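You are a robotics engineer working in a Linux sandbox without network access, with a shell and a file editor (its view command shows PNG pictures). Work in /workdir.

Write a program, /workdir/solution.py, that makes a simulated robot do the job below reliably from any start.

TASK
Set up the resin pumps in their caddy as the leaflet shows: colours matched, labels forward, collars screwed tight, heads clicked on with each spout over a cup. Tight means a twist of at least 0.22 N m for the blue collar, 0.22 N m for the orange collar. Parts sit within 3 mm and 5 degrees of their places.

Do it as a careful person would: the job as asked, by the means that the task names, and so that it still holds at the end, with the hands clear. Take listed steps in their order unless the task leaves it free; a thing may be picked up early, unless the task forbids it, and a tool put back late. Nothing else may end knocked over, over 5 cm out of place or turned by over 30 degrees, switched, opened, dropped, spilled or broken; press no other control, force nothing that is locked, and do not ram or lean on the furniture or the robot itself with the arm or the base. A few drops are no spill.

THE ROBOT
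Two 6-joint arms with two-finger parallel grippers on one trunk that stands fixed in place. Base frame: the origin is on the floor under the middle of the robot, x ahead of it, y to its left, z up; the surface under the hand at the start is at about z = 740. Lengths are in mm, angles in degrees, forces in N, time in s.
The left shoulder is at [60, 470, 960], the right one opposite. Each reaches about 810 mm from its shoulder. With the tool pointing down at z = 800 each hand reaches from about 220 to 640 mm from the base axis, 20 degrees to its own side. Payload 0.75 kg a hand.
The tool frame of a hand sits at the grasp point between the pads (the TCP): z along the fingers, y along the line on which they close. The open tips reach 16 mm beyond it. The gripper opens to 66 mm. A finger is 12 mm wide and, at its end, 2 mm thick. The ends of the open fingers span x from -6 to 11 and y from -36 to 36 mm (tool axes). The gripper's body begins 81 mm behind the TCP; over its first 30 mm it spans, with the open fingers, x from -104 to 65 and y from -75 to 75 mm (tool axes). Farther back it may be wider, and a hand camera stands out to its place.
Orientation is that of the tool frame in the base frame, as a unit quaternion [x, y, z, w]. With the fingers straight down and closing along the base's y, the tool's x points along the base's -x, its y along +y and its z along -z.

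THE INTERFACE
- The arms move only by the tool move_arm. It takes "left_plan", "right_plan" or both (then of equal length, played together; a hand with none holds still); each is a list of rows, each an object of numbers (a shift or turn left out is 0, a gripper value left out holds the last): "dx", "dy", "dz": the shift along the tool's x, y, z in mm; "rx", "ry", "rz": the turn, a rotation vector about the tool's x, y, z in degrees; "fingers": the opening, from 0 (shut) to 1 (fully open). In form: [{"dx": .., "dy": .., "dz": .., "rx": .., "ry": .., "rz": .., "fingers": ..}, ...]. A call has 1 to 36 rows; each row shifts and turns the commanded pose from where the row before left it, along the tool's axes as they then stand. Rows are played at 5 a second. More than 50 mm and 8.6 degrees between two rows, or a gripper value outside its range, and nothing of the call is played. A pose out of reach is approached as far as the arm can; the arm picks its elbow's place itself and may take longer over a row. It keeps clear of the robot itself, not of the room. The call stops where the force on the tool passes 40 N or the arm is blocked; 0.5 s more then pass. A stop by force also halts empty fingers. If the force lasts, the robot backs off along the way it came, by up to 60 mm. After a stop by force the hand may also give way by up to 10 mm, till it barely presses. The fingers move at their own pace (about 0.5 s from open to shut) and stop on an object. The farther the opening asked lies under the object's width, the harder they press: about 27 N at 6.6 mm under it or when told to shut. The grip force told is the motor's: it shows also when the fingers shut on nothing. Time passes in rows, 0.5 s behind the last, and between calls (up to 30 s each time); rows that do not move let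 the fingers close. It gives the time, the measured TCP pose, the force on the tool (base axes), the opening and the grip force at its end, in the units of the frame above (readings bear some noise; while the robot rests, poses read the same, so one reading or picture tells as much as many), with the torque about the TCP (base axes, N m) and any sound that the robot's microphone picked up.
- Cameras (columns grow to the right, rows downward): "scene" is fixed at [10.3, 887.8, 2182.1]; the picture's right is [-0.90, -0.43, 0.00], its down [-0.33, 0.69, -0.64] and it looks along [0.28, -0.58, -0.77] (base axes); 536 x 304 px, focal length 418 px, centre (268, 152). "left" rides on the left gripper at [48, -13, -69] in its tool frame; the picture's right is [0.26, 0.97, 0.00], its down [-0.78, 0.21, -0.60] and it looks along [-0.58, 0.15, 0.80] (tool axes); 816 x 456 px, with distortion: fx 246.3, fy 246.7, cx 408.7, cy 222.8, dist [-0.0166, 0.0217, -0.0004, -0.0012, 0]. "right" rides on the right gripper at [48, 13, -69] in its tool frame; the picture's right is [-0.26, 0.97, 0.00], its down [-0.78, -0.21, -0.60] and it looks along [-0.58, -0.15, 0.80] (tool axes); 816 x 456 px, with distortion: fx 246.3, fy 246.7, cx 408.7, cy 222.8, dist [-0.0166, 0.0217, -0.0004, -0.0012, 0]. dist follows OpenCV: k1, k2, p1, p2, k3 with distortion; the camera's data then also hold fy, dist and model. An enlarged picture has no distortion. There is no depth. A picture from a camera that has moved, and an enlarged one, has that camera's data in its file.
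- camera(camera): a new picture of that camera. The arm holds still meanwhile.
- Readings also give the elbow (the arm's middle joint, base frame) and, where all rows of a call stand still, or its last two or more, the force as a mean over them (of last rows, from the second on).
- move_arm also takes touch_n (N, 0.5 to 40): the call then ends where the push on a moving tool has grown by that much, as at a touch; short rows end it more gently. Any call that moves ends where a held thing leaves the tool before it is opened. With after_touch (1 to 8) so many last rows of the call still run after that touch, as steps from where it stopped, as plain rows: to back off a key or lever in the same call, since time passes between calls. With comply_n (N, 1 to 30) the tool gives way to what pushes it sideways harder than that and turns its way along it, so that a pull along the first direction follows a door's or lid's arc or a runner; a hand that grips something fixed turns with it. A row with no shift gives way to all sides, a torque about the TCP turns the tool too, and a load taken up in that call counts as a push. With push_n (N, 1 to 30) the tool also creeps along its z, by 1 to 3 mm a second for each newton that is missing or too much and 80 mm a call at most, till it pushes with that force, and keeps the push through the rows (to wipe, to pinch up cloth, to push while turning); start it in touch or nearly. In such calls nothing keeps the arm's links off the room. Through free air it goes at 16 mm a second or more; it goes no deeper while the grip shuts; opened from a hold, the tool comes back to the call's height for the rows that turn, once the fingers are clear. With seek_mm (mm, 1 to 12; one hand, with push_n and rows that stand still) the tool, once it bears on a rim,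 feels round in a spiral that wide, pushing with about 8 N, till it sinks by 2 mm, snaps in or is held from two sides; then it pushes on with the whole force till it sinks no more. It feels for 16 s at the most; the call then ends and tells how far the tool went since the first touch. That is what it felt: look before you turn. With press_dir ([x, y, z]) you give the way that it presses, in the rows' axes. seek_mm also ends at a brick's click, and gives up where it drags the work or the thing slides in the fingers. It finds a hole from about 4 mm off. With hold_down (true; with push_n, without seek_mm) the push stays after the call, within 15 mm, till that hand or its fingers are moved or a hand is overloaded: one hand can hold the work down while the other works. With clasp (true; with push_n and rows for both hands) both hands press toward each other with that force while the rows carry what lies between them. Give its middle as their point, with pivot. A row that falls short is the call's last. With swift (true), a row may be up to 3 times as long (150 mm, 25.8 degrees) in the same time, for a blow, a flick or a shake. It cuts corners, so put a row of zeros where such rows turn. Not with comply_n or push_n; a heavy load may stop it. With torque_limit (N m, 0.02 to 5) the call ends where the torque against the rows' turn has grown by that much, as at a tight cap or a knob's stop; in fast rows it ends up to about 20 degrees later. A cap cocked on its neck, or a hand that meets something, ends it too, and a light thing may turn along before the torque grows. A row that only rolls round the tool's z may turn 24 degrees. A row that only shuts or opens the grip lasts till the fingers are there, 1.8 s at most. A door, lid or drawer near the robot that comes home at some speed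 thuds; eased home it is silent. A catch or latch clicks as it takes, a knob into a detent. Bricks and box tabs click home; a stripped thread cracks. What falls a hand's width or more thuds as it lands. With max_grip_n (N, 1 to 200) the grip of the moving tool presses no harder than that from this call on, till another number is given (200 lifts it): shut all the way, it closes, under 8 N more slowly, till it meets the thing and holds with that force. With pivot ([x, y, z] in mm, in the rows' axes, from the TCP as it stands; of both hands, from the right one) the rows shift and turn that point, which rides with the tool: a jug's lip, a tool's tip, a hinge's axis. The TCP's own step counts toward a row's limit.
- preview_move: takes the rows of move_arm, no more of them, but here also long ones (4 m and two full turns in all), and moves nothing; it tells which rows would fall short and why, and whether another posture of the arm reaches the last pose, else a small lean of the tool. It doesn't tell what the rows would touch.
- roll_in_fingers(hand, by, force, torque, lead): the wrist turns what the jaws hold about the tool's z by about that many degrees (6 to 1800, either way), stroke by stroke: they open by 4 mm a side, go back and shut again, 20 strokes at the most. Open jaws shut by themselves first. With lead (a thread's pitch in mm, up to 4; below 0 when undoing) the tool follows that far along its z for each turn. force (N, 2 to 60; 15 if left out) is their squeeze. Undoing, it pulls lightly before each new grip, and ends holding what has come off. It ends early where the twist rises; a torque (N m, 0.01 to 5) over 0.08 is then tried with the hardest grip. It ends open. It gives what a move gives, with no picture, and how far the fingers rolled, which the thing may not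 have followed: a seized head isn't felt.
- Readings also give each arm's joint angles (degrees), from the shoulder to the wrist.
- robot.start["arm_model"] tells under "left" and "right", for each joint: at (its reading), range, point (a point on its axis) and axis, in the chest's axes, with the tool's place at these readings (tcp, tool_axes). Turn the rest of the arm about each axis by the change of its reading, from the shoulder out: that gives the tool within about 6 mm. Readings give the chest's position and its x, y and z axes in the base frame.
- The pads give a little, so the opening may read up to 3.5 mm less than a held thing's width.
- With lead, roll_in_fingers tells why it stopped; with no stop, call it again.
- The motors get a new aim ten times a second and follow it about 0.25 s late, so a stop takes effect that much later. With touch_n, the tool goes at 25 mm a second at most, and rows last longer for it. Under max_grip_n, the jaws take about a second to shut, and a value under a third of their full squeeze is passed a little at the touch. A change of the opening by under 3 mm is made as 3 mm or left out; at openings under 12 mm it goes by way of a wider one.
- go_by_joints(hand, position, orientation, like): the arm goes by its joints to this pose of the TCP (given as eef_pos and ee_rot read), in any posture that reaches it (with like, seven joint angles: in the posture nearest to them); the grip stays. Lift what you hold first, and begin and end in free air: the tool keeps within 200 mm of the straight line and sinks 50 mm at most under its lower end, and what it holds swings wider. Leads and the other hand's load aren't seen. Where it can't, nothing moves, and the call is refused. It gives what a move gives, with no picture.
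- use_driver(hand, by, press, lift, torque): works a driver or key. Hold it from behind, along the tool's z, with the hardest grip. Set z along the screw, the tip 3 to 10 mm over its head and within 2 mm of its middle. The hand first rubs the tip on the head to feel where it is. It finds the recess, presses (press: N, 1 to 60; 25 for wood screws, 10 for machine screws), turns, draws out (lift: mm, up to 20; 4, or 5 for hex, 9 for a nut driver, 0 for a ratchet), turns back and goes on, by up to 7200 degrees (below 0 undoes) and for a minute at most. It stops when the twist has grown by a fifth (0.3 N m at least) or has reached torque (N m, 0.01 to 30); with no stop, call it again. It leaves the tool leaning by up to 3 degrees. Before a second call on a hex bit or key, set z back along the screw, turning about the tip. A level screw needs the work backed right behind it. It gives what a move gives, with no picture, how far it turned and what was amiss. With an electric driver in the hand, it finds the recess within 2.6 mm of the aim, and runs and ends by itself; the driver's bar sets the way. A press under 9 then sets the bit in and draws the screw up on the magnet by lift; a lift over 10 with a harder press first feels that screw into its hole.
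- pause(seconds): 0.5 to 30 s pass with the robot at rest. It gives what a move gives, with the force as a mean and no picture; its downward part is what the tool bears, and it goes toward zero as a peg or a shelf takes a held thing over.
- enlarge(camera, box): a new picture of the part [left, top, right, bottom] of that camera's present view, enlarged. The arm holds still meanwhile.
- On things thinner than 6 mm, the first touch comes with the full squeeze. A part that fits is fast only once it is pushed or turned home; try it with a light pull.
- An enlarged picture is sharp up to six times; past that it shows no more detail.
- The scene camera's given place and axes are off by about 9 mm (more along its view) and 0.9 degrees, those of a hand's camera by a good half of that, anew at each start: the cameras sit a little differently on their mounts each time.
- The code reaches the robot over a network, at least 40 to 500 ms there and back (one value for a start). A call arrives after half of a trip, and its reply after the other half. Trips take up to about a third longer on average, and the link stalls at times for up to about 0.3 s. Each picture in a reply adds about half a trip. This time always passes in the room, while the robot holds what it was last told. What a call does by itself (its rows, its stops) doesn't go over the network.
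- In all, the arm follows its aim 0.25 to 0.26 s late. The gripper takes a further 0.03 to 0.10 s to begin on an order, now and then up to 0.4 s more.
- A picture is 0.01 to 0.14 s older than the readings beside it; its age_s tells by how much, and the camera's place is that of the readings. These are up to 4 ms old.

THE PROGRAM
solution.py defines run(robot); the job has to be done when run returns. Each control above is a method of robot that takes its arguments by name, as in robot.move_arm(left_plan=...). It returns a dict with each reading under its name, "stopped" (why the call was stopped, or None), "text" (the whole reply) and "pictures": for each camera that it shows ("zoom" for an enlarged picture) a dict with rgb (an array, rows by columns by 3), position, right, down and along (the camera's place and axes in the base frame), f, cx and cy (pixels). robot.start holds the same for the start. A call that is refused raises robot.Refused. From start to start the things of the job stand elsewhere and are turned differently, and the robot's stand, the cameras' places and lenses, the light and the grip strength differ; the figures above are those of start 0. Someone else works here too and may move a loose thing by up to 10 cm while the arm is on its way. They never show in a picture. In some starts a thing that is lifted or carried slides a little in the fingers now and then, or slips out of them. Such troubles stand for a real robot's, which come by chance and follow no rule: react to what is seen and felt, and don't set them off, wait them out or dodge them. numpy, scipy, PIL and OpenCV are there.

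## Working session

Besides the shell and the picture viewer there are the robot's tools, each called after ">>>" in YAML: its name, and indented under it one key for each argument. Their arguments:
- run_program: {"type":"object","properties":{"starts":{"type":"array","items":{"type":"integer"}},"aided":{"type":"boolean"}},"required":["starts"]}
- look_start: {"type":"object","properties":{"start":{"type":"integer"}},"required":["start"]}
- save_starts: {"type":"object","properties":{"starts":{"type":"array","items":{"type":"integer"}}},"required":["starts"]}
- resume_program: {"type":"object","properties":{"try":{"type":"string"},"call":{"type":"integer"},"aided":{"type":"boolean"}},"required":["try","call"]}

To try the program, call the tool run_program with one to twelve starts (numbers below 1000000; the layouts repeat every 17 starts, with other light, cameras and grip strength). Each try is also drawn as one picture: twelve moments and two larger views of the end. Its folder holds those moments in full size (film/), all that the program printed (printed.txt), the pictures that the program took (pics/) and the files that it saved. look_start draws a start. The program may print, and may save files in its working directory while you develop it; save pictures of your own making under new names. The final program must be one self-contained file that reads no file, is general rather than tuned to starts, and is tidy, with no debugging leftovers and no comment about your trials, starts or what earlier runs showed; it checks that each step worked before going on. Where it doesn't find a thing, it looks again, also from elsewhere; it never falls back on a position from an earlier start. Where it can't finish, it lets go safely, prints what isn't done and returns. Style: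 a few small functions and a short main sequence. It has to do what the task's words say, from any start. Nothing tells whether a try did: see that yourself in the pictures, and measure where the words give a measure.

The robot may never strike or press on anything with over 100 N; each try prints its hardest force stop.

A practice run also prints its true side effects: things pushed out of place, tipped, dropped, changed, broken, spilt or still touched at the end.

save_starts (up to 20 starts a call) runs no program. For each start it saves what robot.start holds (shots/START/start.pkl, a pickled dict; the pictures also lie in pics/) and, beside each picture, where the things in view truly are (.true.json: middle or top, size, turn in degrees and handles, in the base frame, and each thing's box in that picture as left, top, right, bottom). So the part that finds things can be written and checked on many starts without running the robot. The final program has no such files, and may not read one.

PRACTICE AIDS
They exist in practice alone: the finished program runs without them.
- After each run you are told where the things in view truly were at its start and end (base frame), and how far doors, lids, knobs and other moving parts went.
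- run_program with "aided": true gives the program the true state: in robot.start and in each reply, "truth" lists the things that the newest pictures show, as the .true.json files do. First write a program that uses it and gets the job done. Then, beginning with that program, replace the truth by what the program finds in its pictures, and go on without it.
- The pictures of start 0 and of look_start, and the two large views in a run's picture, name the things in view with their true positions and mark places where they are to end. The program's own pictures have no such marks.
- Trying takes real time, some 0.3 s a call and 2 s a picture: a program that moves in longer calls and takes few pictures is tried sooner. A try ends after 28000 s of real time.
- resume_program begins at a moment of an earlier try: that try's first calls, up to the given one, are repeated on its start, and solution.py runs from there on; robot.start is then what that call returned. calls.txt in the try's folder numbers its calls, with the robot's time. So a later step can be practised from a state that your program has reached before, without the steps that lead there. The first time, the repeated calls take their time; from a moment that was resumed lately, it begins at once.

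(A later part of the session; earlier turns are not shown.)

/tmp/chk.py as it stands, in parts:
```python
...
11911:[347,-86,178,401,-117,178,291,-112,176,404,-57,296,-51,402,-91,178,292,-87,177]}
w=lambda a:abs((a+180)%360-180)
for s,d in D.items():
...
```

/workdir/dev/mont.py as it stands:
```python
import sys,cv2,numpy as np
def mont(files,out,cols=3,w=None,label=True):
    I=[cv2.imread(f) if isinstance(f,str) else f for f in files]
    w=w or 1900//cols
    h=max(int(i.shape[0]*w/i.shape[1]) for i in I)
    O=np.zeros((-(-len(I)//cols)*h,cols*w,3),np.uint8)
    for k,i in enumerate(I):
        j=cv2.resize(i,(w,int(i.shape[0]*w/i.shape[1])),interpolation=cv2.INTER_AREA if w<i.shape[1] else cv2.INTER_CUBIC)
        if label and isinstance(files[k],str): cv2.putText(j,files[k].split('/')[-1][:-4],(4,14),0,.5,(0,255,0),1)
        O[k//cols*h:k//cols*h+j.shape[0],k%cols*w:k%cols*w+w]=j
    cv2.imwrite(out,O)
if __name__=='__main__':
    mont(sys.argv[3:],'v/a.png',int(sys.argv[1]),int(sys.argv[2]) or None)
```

View /workdir/v/a.png

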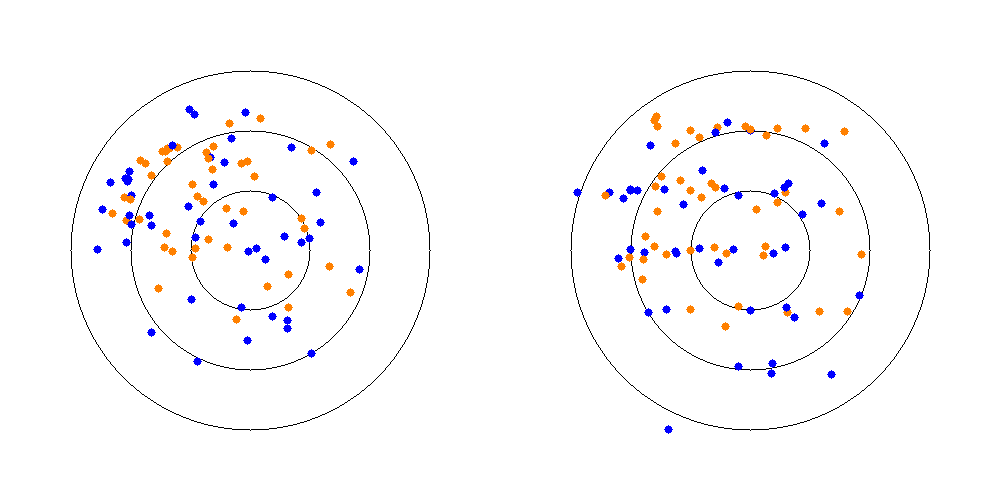

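>>> run_program:
  starts: [11912,11913,11914,11915,11916,11917,11918,11919,11920,11921,11922,11923]

```text
start 11912: the program ran to its end; ended at 1474 s after 779 calls; force stops 0; side effects: none; picture: runs/069_start11912/film.png
truly, at the start (base frame, mm): pump caddy middle [535.0, -36.0, 760.0], turned -26.0 degrees; square resin bottle middle [582.0, 136.0, 812.0], turned -72.0 degrees; blue pump middle [616.0, -315.0, 830.0], turned -90.0 degrees; dosing cup middle [378.0, 155.0, 756.0], turned 98.0 degrees; square hardener bottle middle [642.0, 384.0, 768.0], turned -25.0 degrees; orange pump middle [616.0, -235.0, 830.0], turned -90.0 degrees; dosing cup middle [500.0, 252.0, 769.0], turned 73.0 degrees; blue collar middle [551.0, -210.0, 757.0], turned -90.0 degrees; blue pump head middle [512.0, -260.0, 771.0], turned 90.0 degrees; orange collar middle [460.0, -204.0, 757.0], turned -122.0 degrees; orange pump head middle [525.0, -361.0, 753.0], turned 148.0 degrees; pump board middle [541.0, -275.0, 806.0], turned -90.0 degrees; bottle board middle [518.0, 200.0, 744.0], turned -90.0 degrees
truly, at the end (base frame, mm): pump caddy middle [320.0, -81.0, 760.0], turned -179.0 degrees; square resin bottle middle [376.0, -107.0, 820.0], turned -179.0 degrees; dosing cup middle [375.0, -45.0, 777.0], turned -178.0 degrees; square hardener bottle middle [266.0, -110.0, 820.0], turned -179.0 degrees; orange pump middle [267.0, -110.0, 842.0], turned -35.0 degrees; dosing cup middle [264.0, -50.0, 777.0], turned 28.0 degrees; blue collar middle [376.0, -107.0, 880.0], turned -127.0 degrees; blue pump head middle [374.0, -81.0, 921.0], turned -178.0 degrees; orange collar middle [266.0, -110.0, 880.0], turned -142.0 degrees; orange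 pump head middle [266.0, -84.0, 921.0], turned -179.0 degrees; pump board middle [537.0, -288.0, 806.0], turned -87.0 degrees; bottle board middle [518.0, 200.0, 744.0], turned -90.0 degrees
All done.

start 11913: the program ran to its end; ended at 1458 s after 783 calls; force stops 0; side effects: none; picture: runs/069_start11913/film.png
truly, at the start (base frame, mm): pump caddy middle [541.0, -92.0, 760.0], turned -98.0 degrees; square resin bottle middle [488.0, 94.0, 812.0], turned 40.0 degrees; blue pump middle [595.0, -388.0, 830.0], turned -89.0 degrees; dosing cup middle [541.0, 197.0, 769.0], turned -46.0 degrees; square hardener bottle middle [626.0, 258.0, 812.0], turned 126.0 degrees; orange pump middle [593.0, -308.0, 830.0], turned -89.0 degrees; dosing cup middle [390.0, 258.0, 756.0], turned -87.0 degrees; blue collar middle [399.0, -403.0, 754.0], turned 63.0 degrees; blue pump head middle [477.0, -346.0, 758.0], turned 170.0 degrees; orange collar middle [454.0, -263.0, 757.0], turned 99.0 degrees; orange pump head middle [561.0, -456.0, 755.0], turned 54.0 degrees; bottle board middle [539.0, 168.0, 744.0], turned -85.0 degrees; pump board middle [519.0, -350.0, 806.0], turned -89.0 degrees
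truly, at the end (base frame, mm): pump caddy middle [336.0, -85.0, 760.0], turned -180.0 degrees; square resin bottle middle [391.0, -113.0, 820.0], turned -179.0 degrees; dosing cup middle [393.0, -50.0, 777.0], turned -26.0 degrees; square hardener bottle middle [282.0, -113.0, 820.0], turned 180.0 degrees; orange pump middle [281.0, -113.0, 842.0], turned -74.0 degrees; dosing cup middle [281.0, -50.0, 777.0], turned 50.0 degrees; blue collar middle [391.0, -113.0, 880.0], turned -137.0 degrees; blue pump head middle [392.0, -87.0, 921.0], turned 179.0 degrees; orange collar middle [282.0, -113.0, 880.0], turned -83.0 degrees; orange pump head middle [281.0, -87.0, 921.0], turned -180.0 degrees; pump board middle [519.0, -350.0, 806.0], turned -89.0 degrees
All done.

start 11914: the program ran to its end; ended at 1455 s after 817 calls; force stops 0; side effects: none; picture: runs/069_start11914/film.png
truly, at the start (base frame, mm): pump caddy middle [564.0, -98.0, 760.0], turned -110.0 degrees; square resin bottle middle [593.0, 119.0, 812.0], turned -13.0 degrees; blue pump middle [605.0, -387.0, 830.0], turned -81.0 degrees; dosing cup middle [407.0, 82.0, 769.0], turned -62.0 degrees; square hardener bottle middle [604.0, 245.0, 812.0], turned 53.0 degrees; orange pump middle [593.0, -308.0, 830.0], turned -81.0 degrees; dosing cup middle [499.0, 251.0, 769.0], turned 75.0 degrees; blue collar middle [544.0, -366.0, 757.0], turned 169.0 degrees; blue pump head middle [619.0, -442.0, 753.0], turned 125.0 degrees; orange collar middle [456.0, -304.0, 757.0], turned -81.0 degrees; orange pump head middle [463.0, -448.0, 758.0], turned -112.0 degrees; bottle board middle [505.0, 155.0, 744.0], turned -88.0 degrees; pump board middle [525.0, -359.0,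 806.0], turned -81.0 degrees
truly, at the end (base frame, mm): pump caddy middle [335.0, -95.0, 760.0], turned 180.0 degrees; square resin bottle middle [390.0, -123.0, 820.0], turned 179.0 degrees; dosing cup middle [392.0, -61.0, 777.0], turned -104.0 degrees; square hardener bottle middle [280.0, -123.0, 820.0], turned 179.0 degrees; dosing cup middle [280.0, -63.0, 777.0], turned 30.0 degrees; blue collar middle [390.0, -123.0, 880.0], turned 126.0 degrees; blue pump head middle [391.0, -96.0, 921.0], turned 179.0 degrees; orange collar middle [280.0, -123.0, 880.0], turned -170.0 degrees; orange pump head middle [281.0, -98.0, 921.0], turned 178.0 degrees; pump board middle [525.0, -359.0, 806.0], turned -81.0 degrees
All done.

start 11915: the program ran to its end; ended at 1338 s after 738 calls; force stops 0; side effects: none; picture: runs/069_start11915/film.png
truly, at the start (base frame, mm): pump caddy middle [517.0, -94.0, 760.0], turned -91.0 degrees; square resin bottle middle [668.0, 106.0, 791.0], turned -91.0 degrees; blue pump middle [603.0, -383.0, 830.0], turned -90.0 degrees; dosing cup middle [484.0, 243.0, 769.0], turned -18.0 degrees; square hardener bottle middle [614.0, 188.0, 812.0], turned -86.0 degrees; orange pump middle [602.0, -303.0, 830.0], turned -90.0 degrees; dosing cup middle [531.0, 63.0, 769.0], turned -89.0 degrees; blue collar middle [635.0, -234.0, 753.0], turned -159.0 degrees; blue pump head middle [357.0, -311.0, 752.0], turned 144.0 degrees; orange collar middle [592.0, -436.0, 757.0], turned 109.0 degrees; orange pump head middle [505.0, -456.0, 752.0], turned 31.0 degrees; bottle board middle [505.0, 146.0, 744.0], turned -88.0 degrees; pump board middle [528.0, -343.0, 806.0], turned -90.0 degrees
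truly, at the end (base frame, mm): pump caddy middle [328.0, -82.0, 760.0], turned 178.0 degrees; square resin bottle middle [382.0, -112.0, 820.0], turned 177.0 degrees; dosing cup middle [277.0, -46.0, 777.0], turned -88.0 degrees; square hardener bottle middle [272.0, -107.0, 820.0], turned 177.0 degrees; dosing cup middle [384.0, -50.0, 777.0], turned -97.0 degrees; blue collar middle [382.0, -112.0, 880.0], turned -10.0 degrees; blue pump head middle [385.0, -85.0, 921.0], turned 175.0 degrees; orange collar middle [272.0, -107.0, 880.0], turned 156.0 degrees; orange pump head middle [274.0, -80.0, 921.0], turned 176.0 degrees; pump board middle [527.0, -346.0, 806.0], turned -89.0 degrees
All done.

start 11916: the program ran to its end; ended at 1507 s after 792 calls; force stops 0; side effects: none; picture: runs/069_start11916/film.png
truly, at the start (base frame, mm): pump caddy middle [503.0, -78.0, 760.0], turned 170.0 degrees; square resin bottle middle [496.0, 193.0, 812.0], turned -126.0 degrees; blue pump middle [624.0, -395.0, 830.0], turned -92.0 degrees; dosing cup middle [516.0, 83.0, 769.0], turned -123.0 degrees; square hardener bottle middle [590.0, 238.0, 812.0], turned -140.0 degrees; orange pump middle [626.0, -315.0, 830.0], turned -92.0 degrees; dosing cup middle [384.0, 135.0, 756.0], turned -75.0 degrees; blue collar middle [559.0, -343.0, 757.0], turned -42.0 degrees; blue pump head middle [391.0, -250.0, 752.0], turned -18.0 degrees; orange collar middle [432.0, -375.0, 754.0], turned -140.0 degrees; orange pump head middle [510.0, -446.0, 754.0], turned 43.0 degrees; bottle board middle [525.0, 152.0, 744.0], turned -92.0 degrees; pump board middle [550.0, -353.0, 806.0], turned -92.0 degrees
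truly, at the end (base frame, mm): pump caddy middle [330.0, -73.0, 760.0], turned 177.0 degrees; square resin bottle middle [384.0, -105.0, 820.0], turned 176.0 degrees; dosing cup middle [279.0, -37.0, 777.0], turned -149.0 degrees; square hardener bottle middle [274.0, -98.0, 820.0], turned 177.0 degrees; orange pump middle [275.0, -99.0, 842.0], turned -75.0 degrees; dosing cup middle [390.0, -43.0, 777.0], turned -56.0 degrees; blue collar middle [384.0, -105.0, 880.0], turned -73.0 degrees; blue pump head middle [386.0, -79.0, 921.0], turned 176.0 degrees; orange collar middle [274.0, -98.0, 880.0], turned -177.0 degrees; orange pump head middle [276.0, -73.0, 921.0], turned 177.0 degrees; pump board middle [551.0, -353.0, 806.0], turned -91.0 degrees
All done.

start 11917: the program ran to its end; ended at 1328 s after 769 calls; force stops 0; side effects: none; picture: runs/069_start11917/film.png
truly, at the start (base frame, mm): pump caddy middle [482.0, -96.0, 760.0], turned -165.0 degrees; square resin bottle middle [627.0, 120.0, 812.0], turned -43.0 degrees; blue pump middle [621.0, -404.0, 830.0], turned -87.0 degrees; dosing cup middle [490.0, 148.0, 769.0], turned -107.0 degrees; square hardener bottle middle [512.0, 238.0, 812.0], turned -83.0 degrees; orange pump middle [616.0, -324.0, 830.0], turned -87.0 degrees; dosing cup middle [399.0, 272.0, 756.0], turned 65.0 degrees; blue collar middle [421.0, -298.0, 754.0], turned 157.0 degrees; blue pump head middle [514.0, -355.0, 771.0], turned 93.0 degrees; orange collar middle [432.0, -445.0, 755.0], turned 174.0 degrees; orange pump head middle [537.0, -470.0, 753.0], turned -111.0 degrees; pump board middle [543.0, -368.0, 806.0], turned -87.0 degrees; bottle board middle [531.0, 173.0, 744.0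], turned -97.0 degrees
truly, at the end (base frame, mm): pump caddy middle [330.0, -76.0, 760.0], turned 179.0 degrees; square resin bottle middle [385.0, -105.0, 820.0], turned 178.0 degrees; dosing cup middle [388.0, -44.0, 777.0], turned 179.0 degrees; square hardener bottle middle [274.0, -103.0, 820.0], turned 178.0 degrees; dosing cup middle [276.0, -43.0, 777.0], turned 135.0 degrees; blue collar middle [385.0, -105.0, 880.0], turned -34.0 degrees; blue pump head middle [385.0, -79.0, 921.0], turned -179.0 degrees; orange collar middle [274.0, -103.0, 880.0], turned -70.0 degrees; orange pump head middle [276.0, -76.0, 921.0], turned 178.0 degrees; pump board middle [542.0, -369.0, 806.0], turned -86.0 degrees
All done.

start 11918: the program ran to its end; ended at 1713 s after 770 calls; force stops 0; side effects: none; picture: runs/069_start11918/film.png
truly, at the start (base frame, mm): pump caddy middle [535.0, -86.0, 760.0], turned -87.0 degrees; square resin bottle middle [691.0, 128.0, 768.0], turned -94.0 degrees; blue pump middle [540.0, -423.0, 830.0], turned -98.0 degrees; dosing cup middle [372.0, 95.0, 756.0], turned 79.0 degrees; square hardener bottle middle [417.0, 208.0, 812.0], turned 36.0 degrees; orange pump middle [551.0, -344.0, 830.0], turned -98.0 degrees; dosing cup middle [494.0, 193.0, 769.0], turned 168.0 degrees; blue collar middle [495.0, -413.0, 757.0], turned -9.0 degrees; blue pump head middle [327.0, -396.0, 753.0], turned -77.0 degrees; orange collar middle [400.0, -319.0, 757.0], turned 132.0 degrees; orange pump head middle [398.0, -522.0, 752.0], turned -107.0 degrees; pump board middle [471.0, -373.0, 806.0], turned -98.0 degrees; bottle board middle [516.0, 150.0, 744.0], turned -91.0 degrees
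truly, at the end (base frame, mm): pump caddy middle [340.0, -78.0, 760.0], turned 180.0 degrees; square resin bottle middle [395.0, -105.0, 820.0], turned 180.0 degrees; dosing cup middle [396.0, -44.0, 777.0], turned 131.0 degrees; square hardener bottle middle [284.0, -106.0, 820.0], turned 179.0 degrees; dosing cup middle [286.0, -45.0, 777.0], turned 130.0 degrees; blue collar middle [395.0, -105.0, 880.0], turned 40.0 degrees; blue pump head middle [395.0, -80.0, 921.0], turned 180.0 degrees; orange collar middle [284.0, -106.0, 880.0], turned 76.0 degrees; orange pump head middle [285.0, -79.0, 921.0], turned 178.0 degrees; pump board middle [471.0, -373.0, 806.0], turned -98.0 degrees
All done.

start 11919: the program ran to its end; ended at 1455 s after 847 calls; force stops 0; side effects: none; picture: runs/069_start11919/film.png
truly, at the start (base frame, mm): pump caddy middle [625.0, -94.0, 760.0], turned -103.0 degrees; square resin bottle middle [670.0, 126.0, 812.0], turned 176.0 degrees; blue pump middle [642.0, -388.0, 830.0], turned -93.0 degrees; dosing cup middle [456.0, 58.0, 769.0], turned -93.0 degrees; square hardener bottle middle [610.0, 238.0, 812.0], turned -111.0 degrees; orange pump middle [647.0, -308.0, 830.0], turned -93.0 degrees; dosing cup middle [497.0, 142.0, 769.0], turned 81.0 degrees; blue collar middle [634.0, -446.0, 757.0], turned 133.0 degrees; blue pump head middle [501.0, -327.0, 758.0], turned -123.0 degrees; orange collar middle [458.0, -250.0, 754.0], turned -85.0 degrees; orange pump head middle [558.0, -413.0, 758.0], turned 108.0 degrees; pump board middle [570.0, -343.0, 806.0], turned -93.0 degrees; bottle board middle [562.0, 154.0, 744.0], turned -90.0 degrees
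truly, at the end (base frame, mm): pump caddy middle [331.0, -72.0, 760.0], turned -179.0 degrees; square resin bottle middle [387.0, -100.0, 820.0], turned -179.0 degrees; dosing cup middle [386.0, -38.0, 777.0], turned -151.0 degrees; square hardener bottle middle [277.0, -101.0, 820.0], turned 180.0 degrees; dosing cup middle [277.0, -39.0, 777.0], turned 5.0 degrees; blue collar middle [387.0, -100.0, 880.0], turned -119.0 degrees; blue pump head middle [387.0, -73.0, 921.0], turned -180.0 degrees; orange collar middle [277.0, -101.0, 880.0], turned -173.0 degrees; orange pump head middle [276.0, -75.0, 921.0], turned -179.0 degrees; pump board middle [569.0, -343.0, 806.0], turned -94.0 degrees
the caddy is not where it was
All done.

start 11920: the program ran to its end; ended at 1630 s after 871 calls; force stops 1, the hardest at 41 N; side effects: none; picture: runs/069_start11920/film.png
truly, at the start (base frame, mm): pump caddy middle [537.0, -101.0, 760.0], turned -89.0 degrees; square resin bottle middle [479.0, 187.0, 812.0], turned 87.0 degrees; blue pump middle [599.0, -381.0, 830.0], turned -86.0 degrees; dosing cup middle [462.0, 64.0, 769.0], turned -40.0 degrees; square hardener bottle middle [619.0, 232.0, 812.0], turned 51.0 degrees; orange pump middle [594.0, -301.0, 830.0], turned -86.0 degrees; dosing cup middle [370.0, 195.0, 756.0], turned 50.0 degrees; blue collar middle [421.0, -449.0, 754.0], turned -71.0 degrees; blue pump head middle [501.0, -381.0, 760.0], turned -71.0 degrees; orange collar middle [514.0, -271.0, 757.0], turned -67.0 degrees; orange pump head middle [496.0, -408.0, 771.0], turned 94.0 degrees; pump board middle [521.0, -346.0, 806.0], turned -86.0 degrees; bottle board middle [507.0, 154.0, 744.0], turned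 -97.0 degrees
truly, at the end (base frame, mm): pump caddy middle [328.0, -74.0, 760.0], turned -178.0 degrees; square resin bottle middle [385.0, -100.0, 820.0], turned -178.0 degrees; dosing cup middle [383.0, -38.0, 777.0], turned -93.0 degrees; square hardener bottle middle [274.0, -104.0, 820.0], turned -179.0 degrees; dosing cup middle [273.0, -43.0, 777.0], turned 91.0 degrees; blue collar middle [385.0, -100.0, 880.0], turned 3.0 degrees; blue pump head middle [383.0, -74.0, 921.0], turned -176.0 degrees; orange collar middle [274.0, -104.0, 880.0], turned 125.0 degrees; orange pump head middle [273.0, -77.0, 921.0], turned -178.0 degrees; pump board middle [520.0, -346.0, 806.0], turned -86.0 degrees
All done.

start 11921: the program ran to its end; ended at 1285 s after 698 calls; force stops 0; side effects: none; picture: runs/069_start11921/film.png
truly, at the start (base frame, mm): pump caddy middle [536.0, -50.0, 760.0], turned -10.0 degrees; square resin bottle middle [586.0, 123.0, 812.0], turned 122.0 degrees; blue pump middle [621.0, -330.0, 830.0], turned -85.0 degrees; dosing cup middle [423.0, 140.0, 769.0], turned 19.0 degrees; square hardener bottle middle [529.0, 220.0, 812.0], turned -13.0 degrees; orange pump middle [614.0, -250.0, 830.0], turned -85.0 degrees; dosing cup middle [435.0, 274.0, 769.0], turned -27.0 degrees; blue collar middle [562.0, -188.0, 755.0], turned -146.0 degrees; blue pump head middle [491.0, -297.0, 758.0], turned 94.0 degrees; orange collar middle [420.0, -234.0, 755.0], turned -176.0 degrees; orange pump head middle [519.0, -359.0, 771.0], turned 95.0 degrees; bottle board middle [512.0, 212.0, 744.0], turned -102.0 degrees; pump board middle [542.0, -296.0, 806.0], turned -85.0 degrees
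truly, at the end (base frame, mm): pump caddy middle [312.0, -62.0, 760.0], turned 178.0 degrees; square resin bottle middle [367.0, -92.0, 820.0], turned 177.0 degrees; dosing cup middle [370.0, -31.0, 777.0], turned -31.0 degrees; square hardener bottle middle [256.0, -87.0, 820.0], turned 177.0 degrees; dosing cup middle [260.0, -27.0, 777.0], turned -93.0 degrees; blue collar middle [367.0, -92.0, 880.0], turned -55.0 degrees; blue pump head middle [368.0, -66.0, 921.0], turned 176.0 degrees; orange collar middle [256.0, -87.0, 880.0], turned 117.0 degrees; orange pump head middle [258.0, -61.0, 921.0], turned 177.0 degrees; pump board middle [541.0, -297.0, 806.0], turned -85.0 degrees; bottle board middle [512.0, 212.0, 744.0], turned -102.0 degrees
All done.

start 11922: the program ran to its end; ended at 1675 s after 830 calls; force stops 0; side effects: none; picture: runs/069_start11922/film.png
truly, at the start (base frame, mm): pump caddy middle [518.0, -95.0, 760.0], turned -90.0 degrees; square resin bottle middle [664.0, 181.0, 768.0], turned -8.0 degrees; blue pump middle [570.0, -397.0, 830.0], turned -88.0 degrees; dosing cup middle [460.0, 141.0, 769.0], turned 104.0 degrees; square hardener bottle middle [470.0, 251.0, 812.0], turned -117.0 degrees; orange pump middle [568.0, -317.0, 830.0], turned -88.0 degrees; dosing cup middle [563.0, 91.0, 769.0], turned 45.0 degrees; blue collar middle [520.0, -268.0, 757.0], turned -35.0 degrees; blue pump head middle [378.0, -377.0, 752.0], turned 174.0 degrees; orange collar middle [609.0, -450.0, 754.0], turned 21.0 degrees; orange pump head middle [441.0, -513.0, 752.0], turned -67.0 degrees; pump board middle [494.0, -359.0, 806.0], turned -88.0 degrees; bottle board middle [467.0, 161.0, 744.0],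 turned -71.0 degrees
truly, at the end (base frame, mm): pump caddy middle [335.0, -75.0, 760.0], turned 179.0 degrees; square resin bottle middle [389.0, -104.0, 820.0], turned 178.0 degrees; blue pump middle [389.0, -104.0, 842.0], turned -41.0 degrees; dosing cup middle [391.0, -42.0, 777.0], turned 88.0 degrees; square hardener bottle middle [279.0, -102.0, 820.0], turned 178.0 degrees; orange pump middle [279.0, -101.0, 842.0], turned -66.0 degrees; dosing cup middle [282.0, -39.0, 777.0], turned 15.0 degrees; blue collar middle [389.0, -104.0, 880.0], turned -60.0 degrees; blue pump head middle [391.0, -78.0, 921.0], turned 176.0 degrees; orange collar middle [279.0, -102.0, 880.0], turned 88.0 degrees; orange pump head middle [280.0, -75.0, 921.0], turned 177.0 degrees; pump board middle [494.0, -359.0, 806.0], turned -88.0 degrees
the blue bottle is not where it was
the fingers did not get hold of the orange head
All done.

start 11923: the program ran to its end; ended at 1512 s after 850 calls; force stops 0; side effects: none; picture: runs/069_start11923/film.png
truly, at the start (base frame, mm): pump caddy middle [576.0, -98.0, 760.0], turned 84.0 degrees; square resin bottle middle [550.0, 118.0, 812.0], turned -60.0 degrees; blue pump middle [595.0, -391.0, 830.0], turned -93.0 degrees; dosing cup middle [451.0, 126.0, 769.0], turned 10.0 degrees; square hardener bottle middle [617.0, 224.0, 812.0], turned -111.0 degrees; orange pump middle [599.0, -311.0, 830.0], turned -93.0 degrees; dosing cup middle [448.0, 220.0, 769.0], turned -8.0 degrees; blue collar middle [535.0, -282.0, 757.0], turned -93.0 degrees; blue pump head middle [501.0, -366.0, 758.0], turned 99.0 degrees; orange collar middle [400.0, -409.0, 754.0], turned -21.0 degrees; orange pump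 head middle [506.0, -443.0, 755.0], turned -63.0 degrees; pump board middle [522.0, -347.0, 806.0], turned -93.0 degrees; bottle board middle [517.0, 140.0, 744.0], turned -92.0 degrees
truly, at the end (base frame, mm): pump caddy middle [323.0, -64.0, 760.0], turned 178.0 degrees; square resin bottle middle [377.0, -94.0, 820.0], turned 178.0 degrees; dosing cup middle [379.0, -32.0, 777.0], turned -43.0 degrees; square hardener bottle middle [267.0, -90.0, 820.0], turned 178.0 degrees; dosing cup middle [270.0, -27.0, 777.0], turned -41.0 degrees; blue collar middle [377.0, -94.0, 880.0], turned -121.0 degrees; blue pump head middle [378.0, -68.0, 921.0], turned 179.0 degrees; orange collar middle [267.0, -90.0, 880.0], turned 75.0 degrees; orange pump head middle [269.0, -64.0, 921.0], turned 176.0 degrees; pump board middle [522.0, -355.0, 806.0], turned -91.0 degrees
the left arm was stopped: stopped in row 5 (left hand): the held thing left the tool; the commanded pose is now the measured one
the orange bottle has slipped out of the fingers
All done.
```

```bash
cd /workdir; python - <<'E'
s=open('/tmp/chk.py').read()
a,b=s.index('D={'),s.index('w=lambda')
new='''D={11912:[320,-81,-179,376,-107,-179,266,-110,-179,375,-45,264,-50,374,-81,-178,266,-84,-179],
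11913:[336,-85,-180,391,-113,-179,282,-113,180,393,-50,281,-50,392,-87,179,281,-87,-180],
11914:[335,-95,180,390,-123,179,280,-123,179,392,-61,280,-63,391,-96,179,281,-98,178],
11915:[328,-82,178,382,-112,177,272,-107,177,384,-50,277,-46,385,-85,175,274,-80,176],
11916:[330,-73,177,384,-105,176,274,-98,177,390,-43,279,-37,386,-79,176,276,-73,177],
11917:[330,-76,179,385,-105,178,274,-103,178,388,-44,276,-43,385,-79,-179,276,-76,178],
11918:[340,-78,180,395,-105,180,284,-106,179,396,-44,286,-45,395,-80,180,285,-79,178],
11919:[331,-72,-179,387,-100,-179,277,-101,180,386,-38,277,-39,387,-73,-180,276,-75,-179],
11920:[328,-74,-178,385,-100,-178,274,-104,-179,383,-38,273,-43,383,-74,-176,273,-77,-178],
11921:[312,-62,178,367,-92,177,256,-87,177,370,-31,260,-27,368,-66,176,258,-61,177],
11922:[335,-75,179,389,-104,178,279,-102,178,391,-42,282,-39,391,-78,176,280,-75,177],
11923:[323,-64,178,377,-94,178,267,-90,178,379,-32,270,-27,378,-68,179,269,-64,176]}
'''
exec(s[:a]+new+s[b:])
E
cmp solution.py runs/069_start11923/solution.py && cmp solution.py runs/068_start11900/solution.py && echo "final file = tested file"
for r in runs/068_* runs/069_*; do ls $r/pics/*.png | sort -V | tail -1; done | xargs python dev/mont.py 6 310
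```

```text
11912 bottles 1.2 0.5 mm, 0 0 deg | cups 1.2 2.1 | heads 1.5 1.0 mm, 1 0 deg
11913 bottles 0.0 1.0 mm, 1 0 deg | cups 2.2 1.0 | heads 1.0 0.0 mm, 1 0 deg
11914 bottles 0.0 0.0 mm, 1 1 deg | cups 2.0 2.0 | heads 1.4 1.4 mm, 1 2 deg
11915 bottles 0.1 1.1 mm, 1 1 deg | cups 0.2 2.8 | heads 2.3 2.3 mm, 3 2 deg
11916 bottles 1.3 0.4 mm, 1 0 deg | cups 3.5 2.3 | heads 1.6 1.4 mm, 1 0 deg
11917 bottles 0.5 0.5 mm, 1 1 deg | cups 2.6 2.0 | heads 0.1 1.5 mm, 2 1 deg
11918 bottles 1.0 1.0 mm, 0 1 deg | cups 1.0 1.4 | heads 0.0 1.0 mm, 0 2 deg
11919 bottles 1.1 0.5 mm, 0 1 deg | cups 1.1 1.6 | heads 1.0 0.1 mm, 1 0 deg
11920 bottles 1.1 0.1 mm, 0 1 deg | cups 1.2 1.6 | heads 0.1 0.9 mm, 2 0 deg
11921 bottles 1.0 1.1 mm, 1 1 deg | cups 2.1 2.0 | heads 1.1 1.5 mm, 2 1 deg
11922 bottles 0.5 0.5 mm, 1 1 deg | cups 0.4 1.7 | heads 1.0 1.0 mm, 3 2 deg
11923 bottles 0.1 0.1 mm, 0 0 deg | cups 0.2 1.3 | heads 0.1 1.0 mm, 1 2 deg
final file = tested file
```

View /workdir/v/a.png

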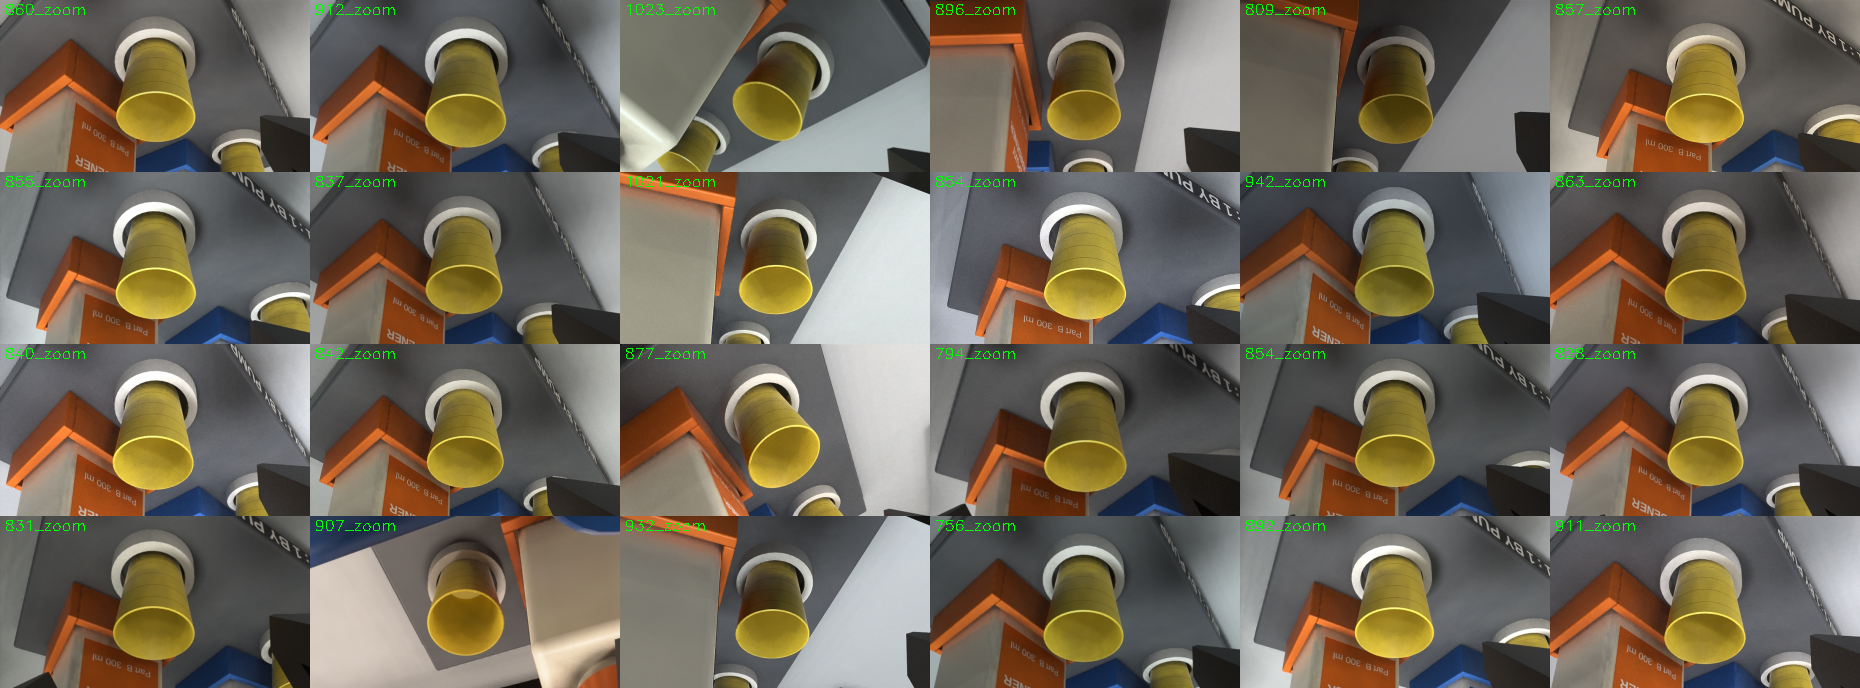

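View /workdir/runs/069_start11923/film.png

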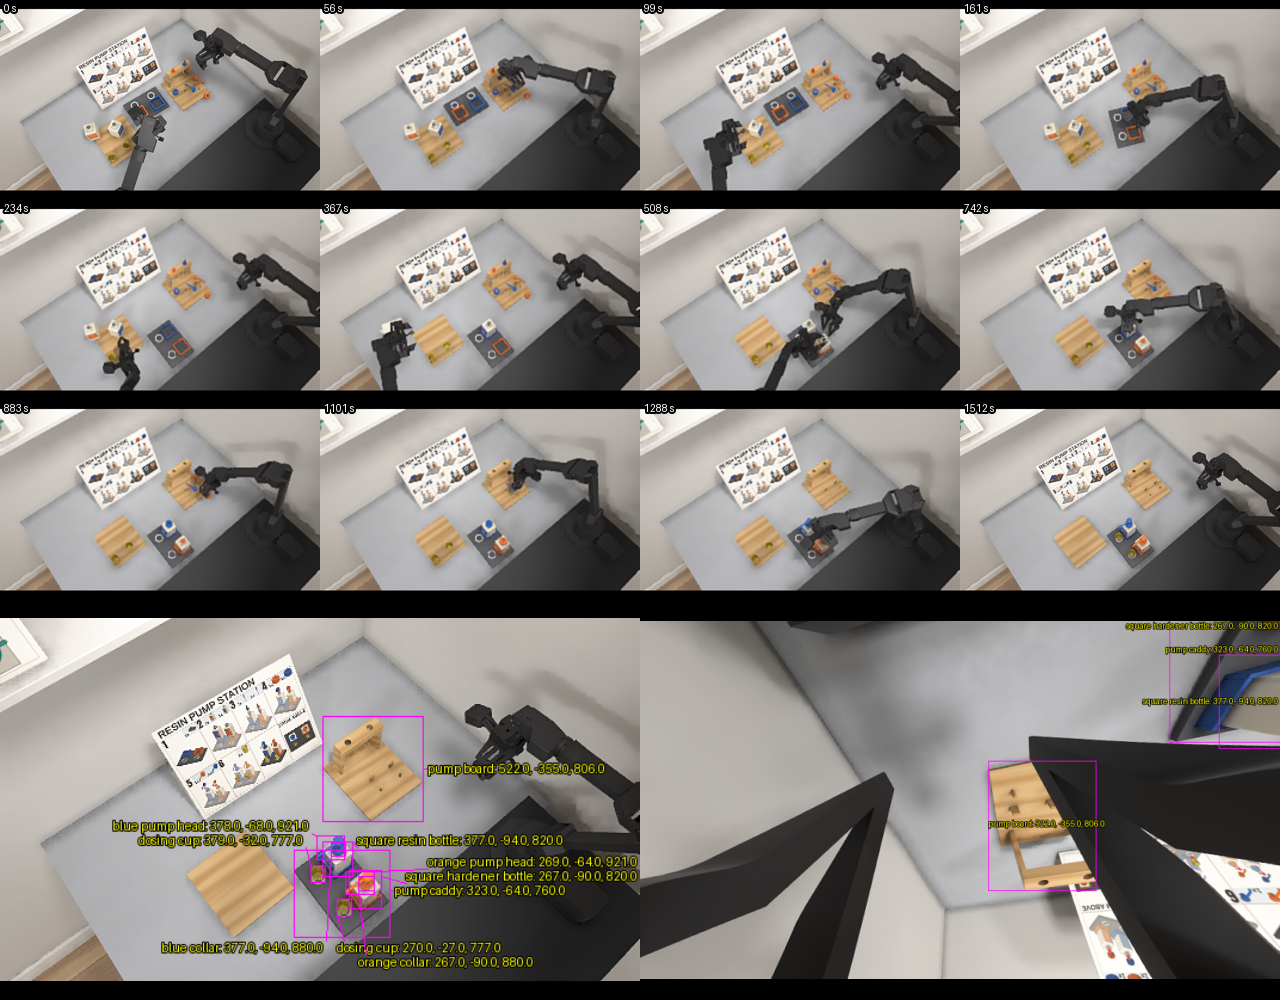

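```bash
cd /workdir && wc -l solution.py && cmp solution.py /tmp/solution_067.py && echo "same as the tested build" && python3 -c "import ast;ast.parse(open('solution.py').read());print('parses')" && grep -nE "open\(|truth|pickle|imwrite|np\.load|np\.save" solution.py | head
```

```text
2527 solution.py
same as the tested build
parses
```

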